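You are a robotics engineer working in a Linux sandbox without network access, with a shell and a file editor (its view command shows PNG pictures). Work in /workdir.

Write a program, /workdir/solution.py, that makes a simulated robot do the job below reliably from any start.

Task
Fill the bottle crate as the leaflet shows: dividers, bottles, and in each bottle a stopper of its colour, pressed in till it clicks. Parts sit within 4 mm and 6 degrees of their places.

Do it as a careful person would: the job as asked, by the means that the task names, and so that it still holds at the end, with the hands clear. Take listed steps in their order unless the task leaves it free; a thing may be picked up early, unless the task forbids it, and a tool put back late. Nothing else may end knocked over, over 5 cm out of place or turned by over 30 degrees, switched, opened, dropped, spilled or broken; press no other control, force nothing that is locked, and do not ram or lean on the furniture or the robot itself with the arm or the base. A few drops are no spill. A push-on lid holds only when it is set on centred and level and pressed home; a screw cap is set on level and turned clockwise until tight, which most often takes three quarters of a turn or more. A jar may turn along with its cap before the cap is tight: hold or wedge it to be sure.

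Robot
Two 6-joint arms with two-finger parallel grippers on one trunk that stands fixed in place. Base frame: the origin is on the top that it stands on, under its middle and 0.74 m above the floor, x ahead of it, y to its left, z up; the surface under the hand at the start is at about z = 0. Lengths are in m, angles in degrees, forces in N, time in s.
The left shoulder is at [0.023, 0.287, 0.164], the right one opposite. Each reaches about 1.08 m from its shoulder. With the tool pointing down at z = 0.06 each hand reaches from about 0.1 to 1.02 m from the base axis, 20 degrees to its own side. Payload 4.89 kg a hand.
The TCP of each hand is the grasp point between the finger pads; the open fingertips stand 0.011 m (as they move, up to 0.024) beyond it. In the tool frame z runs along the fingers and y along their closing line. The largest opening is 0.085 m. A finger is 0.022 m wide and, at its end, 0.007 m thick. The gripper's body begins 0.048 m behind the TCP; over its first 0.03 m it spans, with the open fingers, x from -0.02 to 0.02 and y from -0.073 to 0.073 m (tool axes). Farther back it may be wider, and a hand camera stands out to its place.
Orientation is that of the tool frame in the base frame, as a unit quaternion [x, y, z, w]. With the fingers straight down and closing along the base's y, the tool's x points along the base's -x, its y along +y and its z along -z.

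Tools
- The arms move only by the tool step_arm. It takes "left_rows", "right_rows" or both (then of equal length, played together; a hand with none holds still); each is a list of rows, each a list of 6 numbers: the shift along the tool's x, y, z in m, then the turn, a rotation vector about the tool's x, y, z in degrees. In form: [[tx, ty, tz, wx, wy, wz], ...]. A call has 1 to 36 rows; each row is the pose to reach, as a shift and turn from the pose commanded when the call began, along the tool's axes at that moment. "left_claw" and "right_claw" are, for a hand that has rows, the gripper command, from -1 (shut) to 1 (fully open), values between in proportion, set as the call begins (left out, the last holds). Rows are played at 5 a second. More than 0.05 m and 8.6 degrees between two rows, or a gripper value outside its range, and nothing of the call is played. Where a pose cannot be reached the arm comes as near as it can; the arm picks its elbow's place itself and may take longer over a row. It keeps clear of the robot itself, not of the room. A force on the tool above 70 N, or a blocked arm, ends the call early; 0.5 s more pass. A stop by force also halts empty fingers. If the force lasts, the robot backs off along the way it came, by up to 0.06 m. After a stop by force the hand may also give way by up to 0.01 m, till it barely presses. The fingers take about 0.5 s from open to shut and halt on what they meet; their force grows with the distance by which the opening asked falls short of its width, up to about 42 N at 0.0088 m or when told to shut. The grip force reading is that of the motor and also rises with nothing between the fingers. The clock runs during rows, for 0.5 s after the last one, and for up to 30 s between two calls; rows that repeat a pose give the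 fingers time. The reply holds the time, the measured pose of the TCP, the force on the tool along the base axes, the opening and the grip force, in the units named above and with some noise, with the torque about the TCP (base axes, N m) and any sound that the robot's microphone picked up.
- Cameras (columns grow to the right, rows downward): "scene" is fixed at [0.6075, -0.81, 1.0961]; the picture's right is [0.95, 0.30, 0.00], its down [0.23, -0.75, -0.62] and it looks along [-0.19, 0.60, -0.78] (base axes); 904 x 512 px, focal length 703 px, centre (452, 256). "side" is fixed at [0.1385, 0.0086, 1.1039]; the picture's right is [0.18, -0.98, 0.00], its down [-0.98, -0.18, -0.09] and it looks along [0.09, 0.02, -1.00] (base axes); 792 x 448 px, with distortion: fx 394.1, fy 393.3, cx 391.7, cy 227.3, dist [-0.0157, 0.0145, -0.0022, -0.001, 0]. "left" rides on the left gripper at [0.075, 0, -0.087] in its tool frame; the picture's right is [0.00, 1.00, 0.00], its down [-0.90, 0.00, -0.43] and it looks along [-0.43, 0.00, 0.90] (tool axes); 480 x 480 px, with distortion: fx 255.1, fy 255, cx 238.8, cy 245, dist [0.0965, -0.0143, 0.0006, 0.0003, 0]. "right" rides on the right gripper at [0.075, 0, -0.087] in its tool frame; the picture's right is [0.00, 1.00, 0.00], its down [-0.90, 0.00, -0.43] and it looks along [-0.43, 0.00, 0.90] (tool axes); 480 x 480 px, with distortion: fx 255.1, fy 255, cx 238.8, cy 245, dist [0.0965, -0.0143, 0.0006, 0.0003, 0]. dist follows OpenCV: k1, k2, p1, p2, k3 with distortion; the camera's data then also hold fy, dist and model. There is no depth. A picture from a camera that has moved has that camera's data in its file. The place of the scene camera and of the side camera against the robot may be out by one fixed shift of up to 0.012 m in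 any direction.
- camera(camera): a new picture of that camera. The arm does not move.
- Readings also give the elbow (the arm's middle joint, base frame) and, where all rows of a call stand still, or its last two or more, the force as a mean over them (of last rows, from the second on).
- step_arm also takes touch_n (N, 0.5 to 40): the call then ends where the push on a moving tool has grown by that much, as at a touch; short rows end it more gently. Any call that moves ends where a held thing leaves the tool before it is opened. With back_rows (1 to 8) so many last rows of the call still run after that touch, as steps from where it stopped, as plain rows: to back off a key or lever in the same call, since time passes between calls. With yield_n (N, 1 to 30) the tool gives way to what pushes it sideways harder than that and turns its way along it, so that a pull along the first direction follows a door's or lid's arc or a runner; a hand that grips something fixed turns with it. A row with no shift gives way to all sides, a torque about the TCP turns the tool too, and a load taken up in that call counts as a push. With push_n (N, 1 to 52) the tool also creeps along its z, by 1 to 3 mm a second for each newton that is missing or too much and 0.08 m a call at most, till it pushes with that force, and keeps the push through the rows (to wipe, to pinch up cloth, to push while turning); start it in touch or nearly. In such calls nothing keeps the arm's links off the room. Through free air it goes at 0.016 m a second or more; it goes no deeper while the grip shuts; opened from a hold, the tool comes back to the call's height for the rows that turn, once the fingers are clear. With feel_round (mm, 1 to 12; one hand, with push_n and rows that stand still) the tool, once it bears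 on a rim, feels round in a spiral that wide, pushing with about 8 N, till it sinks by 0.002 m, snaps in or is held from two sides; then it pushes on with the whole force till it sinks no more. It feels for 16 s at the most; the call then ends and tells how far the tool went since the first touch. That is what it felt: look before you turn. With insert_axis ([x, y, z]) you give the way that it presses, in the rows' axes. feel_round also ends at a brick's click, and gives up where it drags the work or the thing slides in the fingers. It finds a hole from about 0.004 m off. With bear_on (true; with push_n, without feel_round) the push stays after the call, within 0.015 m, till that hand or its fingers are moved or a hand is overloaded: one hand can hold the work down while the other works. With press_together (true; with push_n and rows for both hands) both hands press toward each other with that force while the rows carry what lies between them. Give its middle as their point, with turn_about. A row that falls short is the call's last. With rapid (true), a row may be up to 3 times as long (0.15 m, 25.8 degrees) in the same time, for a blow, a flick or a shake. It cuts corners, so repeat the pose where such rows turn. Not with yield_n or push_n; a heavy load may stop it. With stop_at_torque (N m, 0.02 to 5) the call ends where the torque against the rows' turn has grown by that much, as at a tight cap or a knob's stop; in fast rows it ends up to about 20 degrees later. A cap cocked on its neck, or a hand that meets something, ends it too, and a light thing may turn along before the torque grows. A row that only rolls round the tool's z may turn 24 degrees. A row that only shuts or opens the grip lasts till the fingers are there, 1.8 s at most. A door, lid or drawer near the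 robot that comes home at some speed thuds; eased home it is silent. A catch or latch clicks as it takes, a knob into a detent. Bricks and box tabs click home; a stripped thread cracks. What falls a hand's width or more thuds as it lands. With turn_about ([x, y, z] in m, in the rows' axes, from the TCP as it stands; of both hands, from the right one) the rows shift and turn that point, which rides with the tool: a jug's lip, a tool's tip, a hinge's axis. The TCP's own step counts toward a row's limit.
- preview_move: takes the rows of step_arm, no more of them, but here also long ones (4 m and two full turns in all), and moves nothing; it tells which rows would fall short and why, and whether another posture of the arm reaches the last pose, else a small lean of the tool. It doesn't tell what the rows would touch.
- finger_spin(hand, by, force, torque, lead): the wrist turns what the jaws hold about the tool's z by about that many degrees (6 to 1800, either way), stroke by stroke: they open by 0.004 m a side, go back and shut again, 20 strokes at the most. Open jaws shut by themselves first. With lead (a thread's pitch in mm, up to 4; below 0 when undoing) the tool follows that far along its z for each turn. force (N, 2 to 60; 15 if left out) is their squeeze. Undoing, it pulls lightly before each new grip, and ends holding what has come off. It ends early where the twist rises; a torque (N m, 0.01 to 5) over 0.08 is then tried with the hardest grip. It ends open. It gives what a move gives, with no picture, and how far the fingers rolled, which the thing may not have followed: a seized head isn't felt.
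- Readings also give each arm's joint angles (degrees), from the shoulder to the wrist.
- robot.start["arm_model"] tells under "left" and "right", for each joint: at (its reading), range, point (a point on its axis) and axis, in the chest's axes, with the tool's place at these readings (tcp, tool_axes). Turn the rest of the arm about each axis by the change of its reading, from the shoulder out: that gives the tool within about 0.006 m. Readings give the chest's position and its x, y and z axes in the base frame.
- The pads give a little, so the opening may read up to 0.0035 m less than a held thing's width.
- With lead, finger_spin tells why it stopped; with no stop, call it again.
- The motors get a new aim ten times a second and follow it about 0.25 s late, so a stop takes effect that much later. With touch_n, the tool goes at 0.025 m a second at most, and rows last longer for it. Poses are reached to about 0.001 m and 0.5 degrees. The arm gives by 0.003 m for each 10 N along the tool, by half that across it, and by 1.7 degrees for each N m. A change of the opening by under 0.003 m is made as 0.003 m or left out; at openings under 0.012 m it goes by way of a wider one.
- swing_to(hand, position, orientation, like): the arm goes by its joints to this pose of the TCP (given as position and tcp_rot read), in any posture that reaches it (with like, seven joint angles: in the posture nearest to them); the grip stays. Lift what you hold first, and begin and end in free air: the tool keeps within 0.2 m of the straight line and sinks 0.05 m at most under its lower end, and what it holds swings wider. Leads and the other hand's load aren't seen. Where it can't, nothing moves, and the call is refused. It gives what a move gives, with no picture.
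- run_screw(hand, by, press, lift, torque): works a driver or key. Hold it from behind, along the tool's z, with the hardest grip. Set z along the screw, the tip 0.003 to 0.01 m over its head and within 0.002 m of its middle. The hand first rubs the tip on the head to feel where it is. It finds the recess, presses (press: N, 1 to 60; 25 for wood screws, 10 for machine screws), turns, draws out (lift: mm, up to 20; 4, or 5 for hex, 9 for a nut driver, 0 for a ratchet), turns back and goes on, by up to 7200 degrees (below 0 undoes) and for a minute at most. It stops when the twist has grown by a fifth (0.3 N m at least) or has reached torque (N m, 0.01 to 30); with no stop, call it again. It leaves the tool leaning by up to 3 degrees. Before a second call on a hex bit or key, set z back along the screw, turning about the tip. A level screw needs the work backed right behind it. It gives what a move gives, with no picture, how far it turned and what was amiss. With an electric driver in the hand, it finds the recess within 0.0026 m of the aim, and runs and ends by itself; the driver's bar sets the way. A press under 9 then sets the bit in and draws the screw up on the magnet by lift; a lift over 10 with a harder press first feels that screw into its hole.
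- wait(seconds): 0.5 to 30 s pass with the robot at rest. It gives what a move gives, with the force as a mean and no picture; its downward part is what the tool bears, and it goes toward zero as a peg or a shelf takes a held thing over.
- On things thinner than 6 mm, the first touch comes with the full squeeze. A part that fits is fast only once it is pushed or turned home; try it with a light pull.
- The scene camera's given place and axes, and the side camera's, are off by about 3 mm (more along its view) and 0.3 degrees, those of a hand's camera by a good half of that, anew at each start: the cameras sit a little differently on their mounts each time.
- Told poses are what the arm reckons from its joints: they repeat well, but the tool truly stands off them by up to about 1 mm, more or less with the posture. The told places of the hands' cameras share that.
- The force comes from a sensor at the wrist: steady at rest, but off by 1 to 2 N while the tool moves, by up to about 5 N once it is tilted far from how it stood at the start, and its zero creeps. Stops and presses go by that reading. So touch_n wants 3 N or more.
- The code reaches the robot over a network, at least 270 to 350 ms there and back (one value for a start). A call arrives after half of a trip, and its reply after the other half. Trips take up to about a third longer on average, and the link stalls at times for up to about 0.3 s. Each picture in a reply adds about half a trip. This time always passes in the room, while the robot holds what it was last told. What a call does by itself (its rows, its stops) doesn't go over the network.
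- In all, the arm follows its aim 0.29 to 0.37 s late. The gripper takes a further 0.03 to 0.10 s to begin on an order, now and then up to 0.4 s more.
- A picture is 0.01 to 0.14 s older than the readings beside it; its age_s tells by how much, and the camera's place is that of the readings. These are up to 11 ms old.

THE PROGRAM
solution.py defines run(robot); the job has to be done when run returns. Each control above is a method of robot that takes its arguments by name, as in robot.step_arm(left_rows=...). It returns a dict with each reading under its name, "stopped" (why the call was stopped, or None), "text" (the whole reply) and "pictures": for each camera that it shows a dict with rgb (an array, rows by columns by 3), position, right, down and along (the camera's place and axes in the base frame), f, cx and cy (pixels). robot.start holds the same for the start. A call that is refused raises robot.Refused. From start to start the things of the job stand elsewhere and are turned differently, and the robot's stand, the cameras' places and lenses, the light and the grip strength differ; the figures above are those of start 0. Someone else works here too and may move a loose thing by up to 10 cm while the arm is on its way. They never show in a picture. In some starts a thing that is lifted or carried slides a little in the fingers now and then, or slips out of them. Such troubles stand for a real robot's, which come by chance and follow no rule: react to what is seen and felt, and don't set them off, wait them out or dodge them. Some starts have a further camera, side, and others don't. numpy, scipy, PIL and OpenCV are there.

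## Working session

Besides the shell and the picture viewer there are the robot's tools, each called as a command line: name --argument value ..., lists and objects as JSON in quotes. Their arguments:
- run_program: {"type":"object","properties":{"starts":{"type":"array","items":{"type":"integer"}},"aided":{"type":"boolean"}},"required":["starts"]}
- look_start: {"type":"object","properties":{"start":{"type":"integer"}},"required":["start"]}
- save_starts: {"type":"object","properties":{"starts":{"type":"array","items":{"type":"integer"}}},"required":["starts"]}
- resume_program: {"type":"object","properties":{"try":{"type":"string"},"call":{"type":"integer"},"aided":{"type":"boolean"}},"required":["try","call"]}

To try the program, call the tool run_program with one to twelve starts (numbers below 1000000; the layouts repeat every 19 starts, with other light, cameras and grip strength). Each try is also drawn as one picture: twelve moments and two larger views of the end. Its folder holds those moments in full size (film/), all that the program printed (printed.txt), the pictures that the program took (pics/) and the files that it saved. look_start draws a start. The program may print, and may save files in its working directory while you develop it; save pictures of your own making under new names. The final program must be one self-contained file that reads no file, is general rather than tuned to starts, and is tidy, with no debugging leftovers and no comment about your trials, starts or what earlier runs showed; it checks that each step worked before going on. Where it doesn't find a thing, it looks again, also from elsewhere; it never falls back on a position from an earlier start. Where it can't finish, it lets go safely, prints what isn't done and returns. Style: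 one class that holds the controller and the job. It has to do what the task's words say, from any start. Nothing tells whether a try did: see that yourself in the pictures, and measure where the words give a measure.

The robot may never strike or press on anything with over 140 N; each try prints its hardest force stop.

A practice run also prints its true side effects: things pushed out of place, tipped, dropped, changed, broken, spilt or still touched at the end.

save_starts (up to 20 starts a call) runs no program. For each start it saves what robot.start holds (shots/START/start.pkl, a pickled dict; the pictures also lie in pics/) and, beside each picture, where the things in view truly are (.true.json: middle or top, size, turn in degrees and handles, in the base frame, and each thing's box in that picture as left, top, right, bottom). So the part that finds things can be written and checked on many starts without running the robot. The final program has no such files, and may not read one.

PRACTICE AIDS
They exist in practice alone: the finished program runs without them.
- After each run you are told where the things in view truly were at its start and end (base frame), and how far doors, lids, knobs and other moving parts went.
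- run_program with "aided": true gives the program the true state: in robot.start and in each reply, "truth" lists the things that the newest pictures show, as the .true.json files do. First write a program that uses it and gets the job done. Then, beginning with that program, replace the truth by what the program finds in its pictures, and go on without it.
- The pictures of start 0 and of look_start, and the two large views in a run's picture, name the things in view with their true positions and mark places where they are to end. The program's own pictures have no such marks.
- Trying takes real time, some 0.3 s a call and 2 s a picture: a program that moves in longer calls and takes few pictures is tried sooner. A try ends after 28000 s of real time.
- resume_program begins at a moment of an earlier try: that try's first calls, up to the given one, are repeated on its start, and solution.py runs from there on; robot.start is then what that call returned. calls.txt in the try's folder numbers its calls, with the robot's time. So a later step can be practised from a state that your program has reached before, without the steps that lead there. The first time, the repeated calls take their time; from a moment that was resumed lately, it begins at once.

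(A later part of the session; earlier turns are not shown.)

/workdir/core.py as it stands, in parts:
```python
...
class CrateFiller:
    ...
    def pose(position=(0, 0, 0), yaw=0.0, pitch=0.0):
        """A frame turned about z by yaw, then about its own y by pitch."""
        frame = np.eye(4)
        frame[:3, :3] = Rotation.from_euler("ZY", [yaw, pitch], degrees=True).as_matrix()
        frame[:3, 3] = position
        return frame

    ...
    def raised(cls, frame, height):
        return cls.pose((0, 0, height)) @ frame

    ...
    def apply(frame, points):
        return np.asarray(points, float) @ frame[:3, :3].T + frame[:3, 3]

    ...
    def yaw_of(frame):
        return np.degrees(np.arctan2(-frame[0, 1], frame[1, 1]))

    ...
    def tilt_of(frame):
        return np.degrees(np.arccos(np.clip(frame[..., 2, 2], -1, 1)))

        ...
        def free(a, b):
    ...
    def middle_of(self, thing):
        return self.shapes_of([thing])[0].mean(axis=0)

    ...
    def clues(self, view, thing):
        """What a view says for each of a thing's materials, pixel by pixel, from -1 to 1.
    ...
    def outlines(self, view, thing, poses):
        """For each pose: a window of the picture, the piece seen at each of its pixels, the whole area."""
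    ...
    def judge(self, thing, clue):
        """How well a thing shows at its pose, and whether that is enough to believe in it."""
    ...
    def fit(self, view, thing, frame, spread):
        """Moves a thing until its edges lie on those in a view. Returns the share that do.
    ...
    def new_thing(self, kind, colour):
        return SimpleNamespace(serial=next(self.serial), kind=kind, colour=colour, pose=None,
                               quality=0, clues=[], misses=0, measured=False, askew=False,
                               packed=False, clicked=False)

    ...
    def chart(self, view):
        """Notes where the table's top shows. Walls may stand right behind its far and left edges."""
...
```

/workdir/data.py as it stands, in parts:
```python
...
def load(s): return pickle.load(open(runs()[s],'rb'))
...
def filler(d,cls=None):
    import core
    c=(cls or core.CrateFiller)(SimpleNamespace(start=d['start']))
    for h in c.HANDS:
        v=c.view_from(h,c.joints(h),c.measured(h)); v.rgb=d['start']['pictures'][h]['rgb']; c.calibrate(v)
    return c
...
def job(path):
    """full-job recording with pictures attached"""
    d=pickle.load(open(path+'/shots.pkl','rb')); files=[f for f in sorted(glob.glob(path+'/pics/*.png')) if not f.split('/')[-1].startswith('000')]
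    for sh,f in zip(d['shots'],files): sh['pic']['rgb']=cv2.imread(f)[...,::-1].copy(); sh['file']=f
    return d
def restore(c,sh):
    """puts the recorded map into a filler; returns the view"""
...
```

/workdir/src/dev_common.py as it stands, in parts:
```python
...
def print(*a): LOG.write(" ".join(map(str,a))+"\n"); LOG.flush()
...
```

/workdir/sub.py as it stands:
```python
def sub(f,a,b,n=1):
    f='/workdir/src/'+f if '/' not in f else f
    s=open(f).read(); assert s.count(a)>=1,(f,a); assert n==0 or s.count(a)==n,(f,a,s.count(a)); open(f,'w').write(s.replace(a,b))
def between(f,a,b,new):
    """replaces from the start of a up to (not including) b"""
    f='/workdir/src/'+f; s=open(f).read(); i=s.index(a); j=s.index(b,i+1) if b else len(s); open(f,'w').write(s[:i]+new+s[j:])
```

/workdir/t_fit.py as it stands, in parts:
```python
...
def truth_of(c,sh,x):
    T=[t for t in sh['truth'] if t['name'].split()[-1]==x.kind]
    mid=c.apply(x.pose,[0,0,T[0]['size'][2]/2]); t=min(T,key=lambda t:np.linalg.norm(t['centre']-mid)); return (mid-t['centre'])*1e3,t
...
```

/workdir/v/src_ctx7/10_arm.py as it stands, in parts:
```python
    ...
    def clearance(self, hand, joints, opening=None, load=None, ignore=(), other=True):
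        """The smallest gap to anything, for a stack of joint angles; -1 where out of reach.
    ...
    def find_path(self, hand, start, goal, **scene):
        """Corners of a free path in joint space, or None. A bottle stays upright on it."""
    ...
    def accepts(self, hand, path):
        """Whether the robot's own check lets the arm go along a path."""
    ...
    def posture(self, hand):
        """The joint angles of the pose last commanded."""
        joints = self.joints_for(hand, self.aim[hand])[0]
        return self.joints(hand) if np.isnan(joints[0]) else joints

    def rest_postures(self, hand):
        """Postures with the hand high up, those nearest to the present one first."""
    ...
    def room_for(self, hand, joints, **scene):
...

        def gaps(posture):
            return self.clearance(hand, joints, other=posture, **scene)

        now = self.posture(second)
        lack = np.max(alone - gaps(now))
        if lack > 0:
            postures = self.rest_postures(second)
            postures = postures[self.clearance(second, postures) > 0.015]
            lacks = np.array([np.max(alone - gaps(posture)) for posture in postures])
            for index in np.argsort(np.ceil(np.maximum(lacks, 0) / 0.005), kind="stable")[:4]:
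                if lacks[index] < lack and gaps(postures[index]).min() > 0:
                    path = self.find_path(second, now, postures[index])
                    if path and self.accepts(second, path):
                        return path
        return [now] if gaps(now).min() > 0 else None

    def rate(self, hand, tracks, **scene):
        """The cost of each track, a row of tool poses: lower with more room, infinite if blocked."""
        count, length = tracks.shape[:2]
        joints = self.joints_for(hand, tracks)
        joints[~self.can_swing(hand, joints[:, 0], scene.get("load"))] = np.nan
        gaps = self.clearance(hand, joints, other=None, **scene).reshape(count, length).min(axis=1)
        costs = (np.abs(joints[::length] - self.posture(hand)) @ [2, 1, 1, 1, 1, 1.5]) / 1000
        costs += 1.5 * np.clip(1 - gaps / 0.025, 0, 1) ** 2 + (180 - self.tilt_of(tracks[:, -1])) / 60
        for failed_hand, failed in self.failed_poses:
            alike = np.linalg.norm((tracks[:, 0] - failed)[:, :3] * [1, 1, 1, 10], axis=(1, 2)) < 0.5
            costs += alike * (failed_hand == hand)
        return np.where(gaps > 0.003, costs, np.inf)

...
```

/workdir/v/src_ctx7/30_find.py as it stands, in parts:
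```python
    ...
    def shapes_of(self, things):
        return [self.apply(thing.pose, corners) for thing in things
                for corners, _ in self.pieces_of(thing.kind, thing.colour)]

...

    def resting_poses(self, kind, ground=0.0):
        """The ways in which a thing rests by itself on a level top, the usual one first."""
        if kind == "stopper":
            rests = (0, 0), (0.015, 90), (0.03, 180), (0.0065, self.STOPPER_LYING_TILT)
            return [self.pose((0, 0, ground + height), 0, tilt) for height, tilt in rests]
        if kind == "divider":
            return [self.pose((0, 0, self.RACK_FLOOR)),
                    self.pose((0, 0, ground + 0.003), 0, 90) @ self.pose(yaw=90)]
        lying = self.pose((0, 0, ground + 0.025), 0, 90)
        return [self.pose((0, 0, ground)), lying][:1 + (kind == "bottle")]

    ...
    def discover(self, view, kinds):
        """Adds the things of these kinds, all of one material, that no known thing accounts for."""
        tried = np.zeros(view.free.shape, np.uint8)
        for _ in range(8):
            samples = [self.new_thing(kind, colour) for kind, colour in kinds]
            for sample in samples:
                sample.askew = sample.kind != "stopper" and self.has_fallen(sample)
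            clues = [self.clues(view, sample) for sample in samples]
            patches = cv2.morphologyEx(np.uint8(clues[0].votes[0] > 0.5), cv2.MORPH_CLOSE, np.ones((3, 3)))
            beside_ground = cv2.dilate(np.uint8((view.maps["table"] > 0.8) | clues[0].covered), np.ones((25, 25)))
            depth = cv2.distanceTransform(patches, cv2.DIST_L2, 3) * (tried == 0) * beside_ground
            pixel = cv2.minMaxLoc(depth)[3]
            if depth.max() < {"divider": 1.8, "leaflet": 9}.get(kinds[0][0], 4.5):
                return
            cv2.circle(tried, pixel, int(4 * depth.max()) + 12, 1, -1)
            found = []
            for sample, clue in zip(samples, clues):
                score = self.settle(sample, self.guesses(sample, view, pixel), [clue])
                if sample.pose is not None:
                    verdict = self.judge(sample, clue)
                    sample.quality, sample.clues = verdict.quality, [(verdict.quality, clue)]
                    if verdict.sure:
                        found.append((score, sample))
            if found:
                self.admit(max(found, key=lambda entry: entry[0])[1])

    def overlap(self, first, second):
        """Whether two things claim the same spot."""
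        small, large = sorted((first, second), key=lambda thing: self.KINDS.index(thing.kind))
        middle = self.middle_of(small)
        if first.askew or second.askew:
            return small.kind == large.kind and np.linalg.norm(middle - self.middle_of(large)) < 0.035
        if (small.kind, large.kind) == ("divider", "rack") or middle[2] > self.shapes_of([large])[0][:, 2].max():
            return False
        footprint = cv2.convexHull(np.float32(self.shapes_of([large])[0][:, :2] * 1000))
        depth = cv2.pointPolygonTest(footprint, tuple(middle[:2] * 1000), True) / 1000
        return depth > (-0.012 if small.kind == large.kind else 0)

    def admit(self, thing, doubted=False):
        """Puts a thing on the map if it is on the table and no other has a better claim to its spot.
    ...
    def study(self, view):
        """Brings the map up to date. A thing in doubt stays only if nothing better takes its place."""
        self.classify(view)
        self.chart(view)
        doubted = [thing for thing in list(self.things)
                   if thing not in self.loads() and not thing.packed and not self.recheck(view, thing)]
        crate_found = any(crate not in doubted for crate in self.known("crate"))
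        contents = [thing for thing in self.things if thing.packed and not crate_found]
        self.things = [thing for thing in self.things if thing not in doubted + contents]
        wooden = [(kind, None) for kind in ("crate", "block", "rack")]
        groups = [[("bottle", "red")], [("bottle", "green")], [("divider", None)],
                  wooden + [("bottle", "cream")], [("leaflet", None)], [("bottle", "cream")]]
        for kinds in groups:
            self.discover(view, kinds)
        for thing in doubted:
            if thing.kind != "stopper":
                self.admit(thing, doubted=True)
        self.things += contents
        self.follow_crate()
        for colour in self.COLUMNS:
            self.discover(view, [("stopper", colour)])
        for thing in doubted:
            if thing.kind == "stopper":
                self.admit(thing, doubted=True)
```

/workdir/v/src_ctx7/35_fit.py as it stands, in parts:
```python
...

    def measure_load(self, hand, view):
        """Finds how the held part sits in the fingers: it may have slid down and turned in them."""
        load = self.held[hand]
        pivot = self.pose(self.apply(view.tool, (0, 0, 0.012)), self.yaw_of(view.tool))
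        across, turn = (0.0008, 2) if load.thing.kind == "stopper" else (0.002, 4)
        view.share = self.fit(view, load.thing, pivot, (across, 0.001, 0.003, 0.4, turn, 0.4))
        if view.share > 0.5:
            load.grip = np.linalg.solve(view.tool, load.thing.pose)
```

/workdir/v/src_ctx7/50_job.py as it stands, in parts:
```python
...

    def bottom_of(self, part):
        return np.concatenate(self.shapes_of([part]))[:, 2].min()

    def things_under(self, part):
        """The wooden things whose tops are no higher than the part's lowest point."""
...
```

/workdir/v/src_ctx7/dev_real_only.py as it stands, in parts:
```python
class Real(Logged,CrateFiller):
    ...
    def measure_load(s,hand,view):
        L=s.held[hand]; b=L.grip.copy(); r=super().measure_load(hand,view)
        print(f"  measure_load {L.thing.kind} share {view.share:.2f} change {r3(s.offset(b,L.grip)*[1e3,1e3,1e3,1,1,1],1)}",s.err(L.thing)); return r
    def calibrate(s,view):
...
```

```bash
cd /workdir && for f in runs/0{08,09,10,11,12,13,14,16}_start*/log.txt; do awk -v f=$f '/^    #.* [lr] n/{a=b;b=$0} /slipped/{split(a,A," "); split(b,B," "); match(b,/\[[^]]*\]/); p=substr(b,RSTART,RLENGTH); match(a,/\[[^]]*\]/); q=substr(a,RSTART,RLENGTH); print substr(f,6,11),$4,"from",q,A[2],"to",p,B[2],B[4], (b~/touch_n/?"touch":""), substr(b,index(b," w "),60)}' $f; done 2>/dev/null | sed 's/, /,/g'; grep -h -A40 "slipped" runs/016_start[678]/log.txt | grep "new\|slipped" | cut -c1-110 | head -20
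```

```text
008_start0/ bottle from [0.4809,0.2421,0.1673] t144.6 to [0.4897,0.2418,0.3055] t146.9 n26   w 0.0 stopped in row 7 (left hand): the held thing left the
008_start1/ stopper from [0.5206,-0.2585,0.0646] t338.7 to [0.5341,-0.1606,0.1033] t340.6 n19   w 0.0 stopped in row 5 (right hand): the held thing left th
008_start1/ stopper from [0.6157,-0.3362,0.0723] t602.9 to [0.6158,-0.3359,0.0524] t605.1 n2   w 0.0 stopped in row 2 (right hand): the held thing left th
012_start6/ divider from [0.4865,-0.2967,0.0765] t97.3 to [0.4867,-0.2964,0.1062] t99.2 n4   w 0.0 stopped in row 4 (left hand): the held thing left the
014_start1/ divider from [0.5035,-0.1116,0.0771] t97.1 to [0.5032,-0.1118,0.1077] t99.0 n4   w 0.0 stopped in row 4 (right hand): the held thing left th
016_start6/ stopper from [0.0819,-0.1812,0.0589] t677.1 to [0.0838,-0.1903,0.1789] t679.4 n20   w 0.0137 stopped in row 6 (left hand): the held thing left 
016_start7/ bottle from [0.4119,0.0512,0.1683] t214.8 to [0.4199,0.0577,0.2476] t216.9 n23   w 0.0 stopped in row 5 (right hand): the held thing left th
016_start8/ bottle from [0.2137,0.1472,0.1678] t427.2 to [0.2188,0.1563,0.2535] t429.4 n27   w 0.0 stopped in row 5 (right hand): the held thing left th
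016_start8/ stopper from [0.1381,-0.2328,0.0584] t598.3 to [0.2426,-0.1629,0.2532] t602.4 n24   w 0.0 heard: thud | stopped in row 15 (left hand): the held
Trying again: the stopper slipped out of the fingers.
      new green stopper#1055 [0.085, -0.182]  err [0.8, -1.4, -0.0] tilt 90.0/90 
Trying again: the bottle slipped out of the fingers.
      new red bottle#461 [0.413, 0.049] askew err [-1.3, -1.2, 0.5] tilt 1.2/0 
Trying again: the bottle slipped out of the fingers.
      new green bottle#645 [0.221, 0.123] askew err [7.5, -4.3, 28.6] tilt 110.4/90 
Trying again: the stopper slipped out of the fingers.
      new cream stopper#948 [0.219, -0.186]  err [0.4, 1.3, 0.0] tilt 0.0/90 
```

```bash
cd /workdir && export OMP_NUM_THREADS=1 && cat > t_feat.py <<'E'
from data import *; import sys,pickle
out=[]
for r in sys.argv[2:]:
    try: d=job(r)
    except Exception as e: continue
    c=filler(d); S=d['shots']
    for k in range(len(S)-1):
        old={t[3] for t in S[k]['things']}; new=[t for t in S[k+1]['things'] if t[3] not in old]
        if not new or not S[k]['truth']: continue
        v=restore(c,S[k]); c.table_edges=np.array([[-.08,-.9],[.85,.9]]); c.chart(v)
        X=[]
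        for kind,col,P,serial in new: x=c.new_thing(kind,col); x.pose=P.copy(); x.serial=serial; c.things.append(x); X.append(x)
        for x in X:
            if x.kind not in('bottle','stopper'): continue
            T=[t for t in S[k]['truth'] if t['name'].split()[-1]==x.kind and t['name'].split()[0]==x.colour]
            mid=c.apply(x.pose,[0,0,.075 if x.kind=='bottle' else .015]); real=any(np.linalg.norm(mid-t['centre'])<.04 for t in T)
            cl=c.clues(v,x); j=c.judge(x,cl); w,lab=next(c.outlines(v,x,x.pose[None]))
            neck=(lab==2)&v.free[w]; nv=cl.votes[1][w][neck].mean() if neck.any() else np.nan
            body=(lab==1)&v.free[w]; cr=v.maps['cream'][w][body].mean(); wd=v.maps['wood'][w][body].mean(); pp=v.maps['paper'][w][body].mean()
            P=x.pose; sh=c.fit(v,x,c.pose(c.middle_of(x)),np.array([.003,.003,0,0,0,0])); x.pose=P
            out.append(dict(run=r[5:],k=k,kind=x.kind,col=x.colour,real=real,tilt=c.tilt_of(P),inside=j.inside,q=j.quality,neck=nv,cream=cr,wood=wd,paper=pp,share=sh,dist=np.linalg.norm(mid-v.lens[:3,3]),xy=np.round(mid[:2],2),askew=S[k+1].get('flags',{}).get(x.serial,(0,))[0]))
pickle.dump(out,open(sys.argv[1],'wb'))
E
(python3 t_feat.py v/f1.pkl runs/014_start* runs/015_start[67] & python3 t_feat.py v/f2.pkl runs/016_start* runs/015_start8; wait) 2>&1 | tail -3
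cat > t_feat2.py <<'E'
import pickle,numpy as np
O=sum((pickle.load(open(f'v/f{i}.pkl','rb')) for i in(1,2)),[])
for kind in('bottle','stopper'):
  for cream in(True,False):
    for real in(True,False):
        L=[o for o in O if o['kind']==kind and (o['col']=='cream')==cream and o['real']==real]
        if not L: continue
        print(kind,'cream' if cream else 'other','real' if real else 'GHOST',len(L),*[f"{f} {np.round(np.nanpercentile([o[f] for o in L],[0,5,25,50,75,95,100]),2).tolist()}\n    " for f in('neck','cream','wood','share')])
for o in O:
    if not o['real']: print(o['run'],o['k'],o['col'],o['kind'],o['xy'],'ask' if o['askew'] else '',' '.join(f"{f} {o[f]:.2f}" for f in('tilt','neck','cream','wood','paper','share','dist')))
E
python3 t_feat2.py | sed 's/, /,/g' | head -90
```

```text
bottle cream real 38 neck [-0.0,0.0,0.26,0.36,0.53,0.68,0.86]
     cream [0.16,0.27,0.38,0.47,0.61,0.8,0.88]
     wood [0.37,0.52,0.79,0.9,0.96,0.99,1.0]
     share [0.52,0.53,0.76,0.8,0.85,0.9,0.93]
    
bottle cream GHOST 12 neck [-0.04,-0.02,0.0,0.18,0.48,0.79,0.88]
     cream [0.0,0.0,0.39,0.56,0.85,0.99,1.0]
     wood [0.0,0.0,0.04,0.25,0.34,0.63,0.77]
     share [0.2,0.21,0.27,0.37,0.44,0.52,0.57]
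    
bottle other real 77 neck [-1.0,-0.5,-0.28,0.0,0.15,0.53,0.68]
     cream [0.0,0.0,0.0,0.0,0.05,0.11,0.19]
     wood [0.0,0.0,0.0,0.01,0.02,0.06,0.72]
     share [0.0,0.51,0.79,0.82,0.86,0.89,0.94]
    
bottle other GHOST 1 neck [nan,nan,nan,nan,nan,nan,nan]
     cream [0.09,0.09,0.09,0.09,0.09,0.09,0.09]
     wood [0.05,0.05,0.05,0.05,0.05,0.05,0.05]
     share [0.6,0.6,0.6,0.6,0.6,0.6,0.6]
    
stopper cream real 42 neck [0.0,0.0,0.75,0.96,0.99,1.0,1.0]
     cream [0.71,0.77,0.91,0.96,0.99,1.0,1.0]
     wood [0.04,0.06,0.08,0.12,0.21,0.38,0.54]
     share [0.59,0.62,0.68,0.72,0.77,0.83,0.94]
    
stopper cream GHOST 9 neck [0.0,0.0,0.0,0.0,0.0,0.15,0.15]
     cream [0.0,0.0,0.56,0.57,0.61,0.93,0.96]
     wood [0.0,0.0,0.0,0.0,0.02,0.05,0.05]
     share [0.0,0.0,0.0,0.0,0.6,0.91,0.91]
    
stopper other real 82 neck [-0.62,-0.49,0.0,0.01,0.63,0.84,1.0]
     cream [0.0,0.0,0.0,0.0,0.0,0.0,0.65]
     wood [0.0,0.0,0.0,0.0,0.01,0.04,0.13]
     share [0.0,0.0,0.7,0.75,0.81,0.87,0.91]
    
stopper other GHOST 2 neck [0.0,0.01,0.03,0.05,0.08,0.1,0.11]
     cream [0.0,0.0,0.0,0.0,0.0,0.0,0.0]
     wood [0.06,0.06,0.07,0.09,0.11,0.12,0.12]
     share [0.0,0.03,0.14,0.28,0.43,0.54,0.57]
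    
014_start4 40 cream stopper [ 0.54 -0.07]  tilt 90.00 neck 0.00 cream 0.90 wood 0.00 paper 1.00 share 0.60 dist 0.40
014_start5 4 cream stopper [0.72 0.11]  tilt 62.00 neck 0.00 cream 0.96 wood 0.00 paper 0.98 share 0.53 dist 0.53
015_start6 103 cream bottle [ 0.52 -0.05]  tilt 0.00 neck 0.00 cream 0.58 wood 0.26 paper 0.33 share 0.45 dist 0.36
015_start6 106 red stopper [ 0.55 -0.03]  tilt 90.00 neck 0.11 cream 0.00 wood 0.12 paper 0.00 share 0.57 dist 0.29
015_start6 107 cream bottle [ 0.55 -0.06]  tilt 0.00 neck 0.24 cream 0.40 wood 0.33 paper 0.39 share 0.38 dist 0.13
015_start6 107 green stopper [ 0.62 -0.04]  tilt 0.00 neck 0.00 cream 0.00 wood 0.06 paper 0.00 share 0.00 dist 0.22
015_start6 110 cream bottle [ 0.56 -0.06]  tilt 0.00 neck 0.12 cream 0.37 wood 0.35 paper 0.36 share 0.42 dist 0.13
015_start6 117 cream bottle [ 0.56 -0.05]  tilt 0.00 neck 0.00 cream 0.55 wood 0.24 paper 0.53 share 0.27 dist 0.43
015_start6 133 cream bottle [ 0.61 -0.06]  tilt 0.00 neck 0.44 cream 0.85 wood 0.08 paper 0.83 share 0.37 dist 0.45
015_start7 91 green bottle [0.27 0.32] ask tilt 89.32 neck nan cream 0.09 wood 0.05 paper 0.06 share 0.60 dist 0.54
015_start7 122 cream bottle [ 0.63 -0.15]  tilt 0.00 neck 0.00 cream 0.51 wood 0.27 paper 0.51 share 0.57 dist 0.39
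016_start11 1 cream bottle [ 0.52 -0.23]  tilt 0.00 neck -0.04 cream 0.00 wood 0.51 paper 0.00 share 0.44 dist 0.48
016_start11 7 cream bottle [ 0.59 -0.22]  tilt 0.00 neck 0.00 cream 0.00 wood 0.77 paper 0.00 share 0.34 dist 0.18
016_start8 0 cream stopper [ 0.25 -0.15]  tilt 0.00 neck 0.15 cream 0.57 wood 0.05 paper 0.12 share 0.91 dist 0.59
016_start8 10 cream stopper [ 0.25 -0.15]  tilt 0.00 neck 0.00 cream 0.56 wood 0.02 paper 0.16 share 0.00 dist 0.29
015_start8 0 cream stopper [ 0.25 -0.15]  tilt 0.00 neck 0.15 cream 0.57 wood 0.05 paper 0.12 share 0.91 dist 0.59
015_start8 2 cream bottle [0.59 0.33]  tilt 0.00 neck 0.26 cream 0.86 wood 0.05 paper 0.82 share 0.47 dist 0.40
015_start8 14 cream stopper [ 0.25 -0.14]  tilt 0.00 neck 0.00 cream 0.59 wood 0.01 paper 0.52 share 0.00 dist 0.29
015_start8 56 cream stopper [ 0.25 -0.15]  tilt 0.00 neck 0.00 cream 0.00 wood 0.00 paper 0.00 share 0.00 dist 0.55
015_start8 70 cream bottle [ 0.28 -0.3 ]  tilt 0.00 neck 0.72 cream 0.98 wood 0.00 paper 0.80 share 0.20 dist 0.50
015_start8 70 cream bottle [ 0.34 -0.3 ]  tilt 0.00 neck 0.58 cream 1.00 wood 0.00 paper 0.75 share 0.27 dist 0.51
015_start8 97 cream stopper [ 0.25 -0.15]  tilt 0.00 neck 0.00 cream 0.00 wood 0.00 paper 0.00 share 0.00 dist 0.55
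015_start8 145 cream stopper [ 0.25 -0.15]  tilt 0.00 neck 0.00 cream 0.61 wood 0.00 paper 1.00 share 0.00 dist 0.55
015_start8 154 cream bottle [ 0.28 -0.3 ]  tilt 0.00 neck 0.88 cream 0.61 wood 0.01 paper 0.58 share 0.23 dist 0.50
numpy/lib/_nanfunctions_impl.py:1406: RuntimeWarning: All-NaN slice encountered
  return _nanquantile_unchecked(
```

```bash
cd /workdir && cat sub.py && cat > e4.py <<'E'
from sub import sub, between
A,F,T,S,J='src/10_arm.py','src/30_find.py','src/35_fit.py','src/40_survey.py','src/50_job.py'
# --- deadlock
between(A,'        def gaps(posture):','    def rate(','''        def gaps(posture):
            return self.clearance(hand, joints, other=posture, **scene)

        def lets_pass(posture):
            return np.all(gaps(posture) >= np.minimum(alone, 0.001))

        now = self.posture(second)
        lack = np.max(alone - gaps(now))
        if lack > 0:
            postures = self.rest_postures(second)
            postures = postures[self.clearance(second, postures) > 0.015]
            lacks = np.array([np.max(alone - gaps(posture)) for posture in postures])
            for index in np.argsort(np.ceil(np.maximum(lacks, 0) / 0.005), kind="stable")[:4]:
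                if lacks[index] < lack and lets_pass(postures[index]):
                    path = self.find_path(second, now, postures[index])
                    if path and self.accepts(second, path):
                        return path
        return [now] if lets_pass(now) else None

''')
# --- ghosts
sub(F,'''                    if verdict.sure:
''','''                    if verdict.sure and self.has_edges(view, sample):
''')
sub(F,'''    def overlap(self''','''    def has_edges(self, view, thing):
        """Wood and paper may pass for a cream bottle by their colour, but not by their edges."""
        if (thing.kind, thing.colour) != ("bottle", "cream") or thing.askew:
            return True
        return self.fit(view, thing, thing.pose, np.array([0.003, 0.003, 0, 0, 0, 0])) > 0.58

    def overlap(self''')
sub(F,'''        if (small.kind, large.kind) == ("divider", "rack") or middle[2] > self.shapes_of([large])[0][:, 2].max():
            return False
''','''        on_top = self.bottom_of(small) > self.shapes_of([large])[0][:, 2].max() - 0.004
        if on_top or (small.kind, large.kind) == ("divider", "rack"):
            return False
''')
sub(F,'''                    self.admit(thing, doubted=True)''' if 0 else '''            if thing.kind != "stopper":
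                self.admit(thing, doubted=True)''','''            if thing.kind != "stopper":
                self.admit(thing, doubted=thing.kind != "leaflet")''')
sub(F,'''    def resting_poses(self''','''    def bottom_of(self, thing):
        return np.concatenate(self.shapes_of([thing]))[:, 2].min()

    def resting_poses(self''')
sub(J,'''    def bottom_of(self, part):
        return np.concatenate(self.shapes_of([part]))[:, 2].min()

''','')
sub(F,'''            return [self.pose((0, 0, self.RACK_FLOOR)),
                    self.pose((0, 0, ground + 0.003), 0, 90) @ self.pose(yaw=90)]
''','''            on_end = self.pose((-self.DIVIDER[2] / 2, 0, ground + self.DIVIDER[0] / 2), 0, 90)
            flat = self.pose((0, 0, ground + 0.003), 0, 90) @ self.pose(yaw=90)
            return [self.pose((0, 0, self.RACK_FLOOR)), flat, on_end]
''')
# --- load
between(T,'    def measure_load(','ZZZEND','''    def measure_load(self, hand, view):
        """Finds how the held part sits in the fingers: it may have slid down and turned in them.

        The further a guess is from how the part was taken, the better it has to fit.
        """
        load, best = self.held[hand], 0.5
        pivot = self.pose(self.apply(view.tool, (0, 0, 0.012)), self.yaw_of(view.tool))
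        across, turn = (0.0008, 2) if load.thing.kind == "stopper" else (0.002, 4)
        taken = view.tool @ load.grip
        for slide, turn, handicap in ((0, 0.5, 0), (0, turn, 0.04), (0.009, turn, 0.1), (0.018, turn, 0.1)):
            load.thing.pose = self.raised(taken, -slide)
            share = self.fit(view, load.thing, pivot, (across, 0.001, 0.003, 0.4, turn, 0.4)) - handicap
            view.shares = getattr(view, "shares", []) + [round(float(share + handicap), 2)]
            if share > best:
                best, load.grip = share, np.linalg.solve(view.tool, load.thing.pose)
        view.share = best
        load.thing.pose = view.tool @ load.grip
''') if 0 else None
s=open(T).read(); i=s.index('    def measure_load(')
open(T,'w').write(s[:i]+'''    def measure_load(self, hand, view):
        """Finds how the held part sits in the fingers: it may have slid down and turned in them.

        The further a guess is from how the part was taken, the better it has to fit.
        """
        load, best = self.held[hand], 0.5
        pivot = self.pose(self.apply(view.tool, (0, 0, 0.012)), self.yaw_of(view.tool))
        across, far = (0.0008, 2) if load.thing.kind == "stopper" else (0.002, 4)
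        taken = view.tool @ load.grip
        view.shares = []
        for slide, turn, handicap in ((0, 0.5, 0), (0, far, 0.04), (0.009, far, 0.1), (0.018, far, 0.1)):
            load.thing.pose = self.raised(taken, -slide)
            share = self.fit(view, load.thing, pivot, (across, 0.001, 0.003, 0.4, turn, 0.4)) - handicap
            view.shares += [round(float(share + handicap), 2)]
            if share > best:
                best, load.grip = share, np.linalg.solve(view.tool, load.thing.pose)
        view.share = best
        load.thing.pose = view.tool @ load.grip
''')
sub('src/dev_real_only.py','{L.thing.kind} share {view.share:.2f}','{L.thing.kind} {view.shares}')
E
python3 e4.py && ./mk real && cat > t_load.py <<'E'
from data import *; from t_fit import truth_of; import sys
np.set_printoptions(suppress=True,linewidth=200,precision=1)
rows=[]
for r in sys.argv[2:]:
    d=job(r); c=filler(d); last=None
    for k,sh in enumerate(d['shots']):
        if sh['caller'][-2]=='insert' and sh['tag'].startswith(sys.argv[1]) and last=='pick':
            v=restore(c,sh); L=c.held[v.hand]; b=L.grip.copy(); e0,t=truth_of(c,sh,L.thing); c.measure_load(v.hand,v); e,t=truth_of(c,sh,L.thing)
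            dt=c.tilt_of(L.thing.pose)-t['tilt']; rows.append([*e0,*e,dt])
            if abs(dt)>1.3 or np.abs(e).max()>3.5 or np.abs(e0).max()>3.5 or v.share!=max(v.share,v.shares[0]-.01) or v.share>v.shares[0]+.006: print(r[5:],k,v.shares,'before',e0,'after',e,'tilt %.1f'%c.tilt_of(L.thing.pose),t['tilt'])
        last=sh['caller'][-2]
print(sys.argv[1],len(rows),'rms before/after/tilt',np.sqrt(np.mean(np.square(rows),0)))
E
export OMP_NUM_THREADS=1; (python3 t_load.py bottle runs/016_start* runs/014_start* > v/a.txt & (python3 t_load.py divider runs/016_start* runs/014_start* runs/010_start7; python3 t_load.py stopper runs/016_start* ) > v/b.txt; wait); cat v/a.txt v/b.txt
```

```text
def sub(f,a,b,n=1):
    f='/workdir/src/'+f if '/' not in f else f
    s=open(f).read(); assert s.count(a)>=1,(f,a); assert n==0 or s.count(a)==n,(f,a,s.count(a)); open(f,'w').write(s.replace(a,b))
def between(f,a,b,new):
    """replaces from the start of a up to (not including) b"""
    f='/workdir/src/'+f; s=open(f).read(); i=s.index(a); j=s.index(b,i+1) if b else len(s); open(f,'w').write(s[:i]+new+s[j:])Traceback (most recent call last):
  File "/workdir/e4.py", line 4, in <module>
    between(A,'        def gaps(posture):','    def rate(','''        def gaps(posture):
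    ~~~~~~~^^^^^^^^^^^^^^^^^^^^^^^^^^^^^^^^^^^^^^^^^^^^^^^^^^^^^^^^^^^^^^^^^^^^^^^^^^^^^
                return self.clearance(hand, joints, other=posture, **scene)
                ^^^^^^^^^^^^^^^^^^^^^^^^^^^^^^^^^^^^^^^^^^^^^^^^^^^^^^^^^^^
    ...<16 lines>...
    
    
    ''')
    ^^^^
  File "/workdir/sub.py", line 6, in between
    f='/workdir/src/'+f; s=open(f).read(); i=s.index(a); j=s.index(b,i+1) if b else len(s); open(f,'w').write(s[:i]+new+s[j:])
                           ~~~~^^^
FileNotFoundError: [Errno 2] No such file or directory: '/workdir/src/src/10_arm.py'
Traceback (most recent call last):
Traceback (most recent call last):
  File "/workdir/t_load.py", line 5, in <module>
    d=job('runs/'+r); c=filler(d); last=None
  File "/workdir/t_load.py", line 5, in <module>
    d=job('runs/'+r); c=filler(d); last=None
  File "/workdir/data.py", line 54, in job
    d=pickle.load(open(path+'/shots.pkl','rb')); files=[f for f in sorted(glob.glob(path+'/pics/*.png')) if not f.split('/')[-1].startswith('000')]
                  ~~~~^^^^^^^^^^^^^^^^^^^^^^^^
  File "/workdir/data.py", line 54, in job
    d=pickle.load(open(path+'/shots.pkl','rb')); files=[f for f in sorted(glob.glob(path+'/pics/*.png')) if not f.split('/')[-1].startswith('000')]
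                  ~~~~^^^^^^^^^^^^^^^^^^^^^^^^
FileNotFoundError: [Errno 2] No such file or directory: 'runs/runs/016_start1/shots.pkl'
FileNotFoundError: [Errno 2] No such file or directory: 'runs/runs/016_start1/shots.pkl'
Traceback (most recent call last):
  File "/workdir/t_load.py", line 5, in <module>
    d=job('runs/'+r); c=filler(d); last=None
  File "/workdir/data.py", line 54, in job
    d=pickle.load(open(path+'/shots.pkl','rb')); files=[f for f in sorted(glob.glob(path+'/pics/*.png')) if not f.split('/')[-1].startswith('000')]
                  ~~~~^^^^^^^^^^^^^^^^^^^^^^^^
FileNotFoundError: [Errno 2] No such file or directory: 'runs/runs/016_start1/shots.pkl'
```

```bash
cd /workdir && sed -i "s#^A,F,T,S,J=.*#A,F,T,S,J='10_arm.py','30_find.py','35_fit.py','40_survey.py','50_job.py'#; s#open(T)#open('src/'+T)#; s#open(T,'w')#open('src/'+T,'w')#" e4.py && python3 e4.py && ./mk real && cat > t_load.py <<'E'
from data import *; from t_fit import truth_of; import sys
np.set_printoptions(suppress=True,linewidth=200,precision=1)
rows=[]
for r in sys.argv[2:]:
    d=job(r); c=filler(d); last=None
    for k,sh in enumerate(d['shots']):
        if sh['caller'][-2]=='insert' and sh['tag'].startswith(sys.argv[1]) and last=='pick':
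            v=restore(c,sh); L=c.held[v.hand]; b=L.grip.copy(); e0,t=truth_of(c,sh,L.thing); c.measure_load(v.hand,v); e,t=truth_of(c,sh,L.thing)
            dt=c.tilt_of(L.thing.pose)-t['tilt']; rows.append([*e0,*e,dt])
            if abs(dt)>1.3 or np.abs(e).max()>3.5 or np.abs(e0).max()>3.5 or v.share>v.shares[0]+.006: print(r[5:],k,v.shares,'before',e0,'after',e,'tilt %.1f'%c.tilt_of(L.thing.pose),t['tilt'])
        last=sh['caller'][-2]
print(sys.argv[1],len(rows),'rms before/after/tilt',np.sqrt(np.mean(np.square(rows),0)))
E
export OMP_NUM_THREADS=1; (python3 t_load.py bottle runs/016_start* runs/014_start* > v/a.txt & (python3 t_load.py divider runs/016_start* runs/014_start* runs/010_start7; python3 t_load.py stopper runs/016_start* ) > v/b.txt; wait); cat v/a.txt v/b.txt | sed 's/  */ /g'
```

```text
016_start6 27 [0.41, 0.52, 0.63, 0.76] before [ 1.8 0.7 20.1] after [ 0.2 -0.7 0.7] tilt 0.1 0
014_start2 25 [0.73, 0.77, 0.65, 0.34] before [-0.3 2.1 0.5] after [0.1 2.4 1.2] tilt 1.8 0
bottle 73 rms before/after/tilt [1. 1.1 2.5 0.7 0.8 0.9 0.4]
016_start10 9 [0.86, 0.8, 0.84, 0.68] before [ 4. 0.9 -0.4] after [ 1.1 0.7 -0.3] tilt 0.4 0
016_start10 12 [0.78, 0.71, 0.76, 0.5] before [3.8 1.1 0.1] after [1.2 1. 0.5] tilt 0.3 1
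016_start7 12 [0.95, 0.94, 0.61, 0.54] before [-0.2 0.4 -0.1] after [ 0.7 0.2 -3.9] tilt 0.7 0
010_start7 9 [0.85, 0.87, 0.84, 0.84] before [-0.9 -0.2 3.9] after [-0.7 -0.1 3.5] tilt 0.2 4
divider 28 rms before/after/tilt [1.4 0.4 1. 0.7 0.4 2. 0.8]
016_start10 43 [0.81, 0.89, 0.55, 0.51] before [ 2. 2.2 -0.5] after [1.4 1.6 2.1] tilt 1.9 1
016_start6 41 [0.88, 0.88, 0.87, 0.49] before [-4.5 -1.5 0.1] after [-4.4 -1.5 -1.9] tilt 0.2 0
016_start6 45 [0.0, 0.0, 0.0, 0.0] before [-2.4 2. 1.3] after [-2.4 2. 1.3] tilt 0.3 1
016_start7 52 [0.81, 0.87, 0.62, 0.61] before [ 0.5 -0.6 -0.1] after [ 1.1 0.3 -0.9] tilt 1.9 0
016_start8 49 [0.81, 0.82, 0.81, 0.55] before [1.5 0.6 4.5] after [ 0.7 -0.2 -0.4] tilt 0.3 0
016_start9 38 [0.87, 0.91, 0.9, 0.48] before [ 0.9 0.9 -0.6] after [ 1.7 1.4 -3.3] tilt 1.6 0
stopper 42 rms before/after/tilt [1.3 1.1 1.2 1.4 1.2 1.3 0.7]
```

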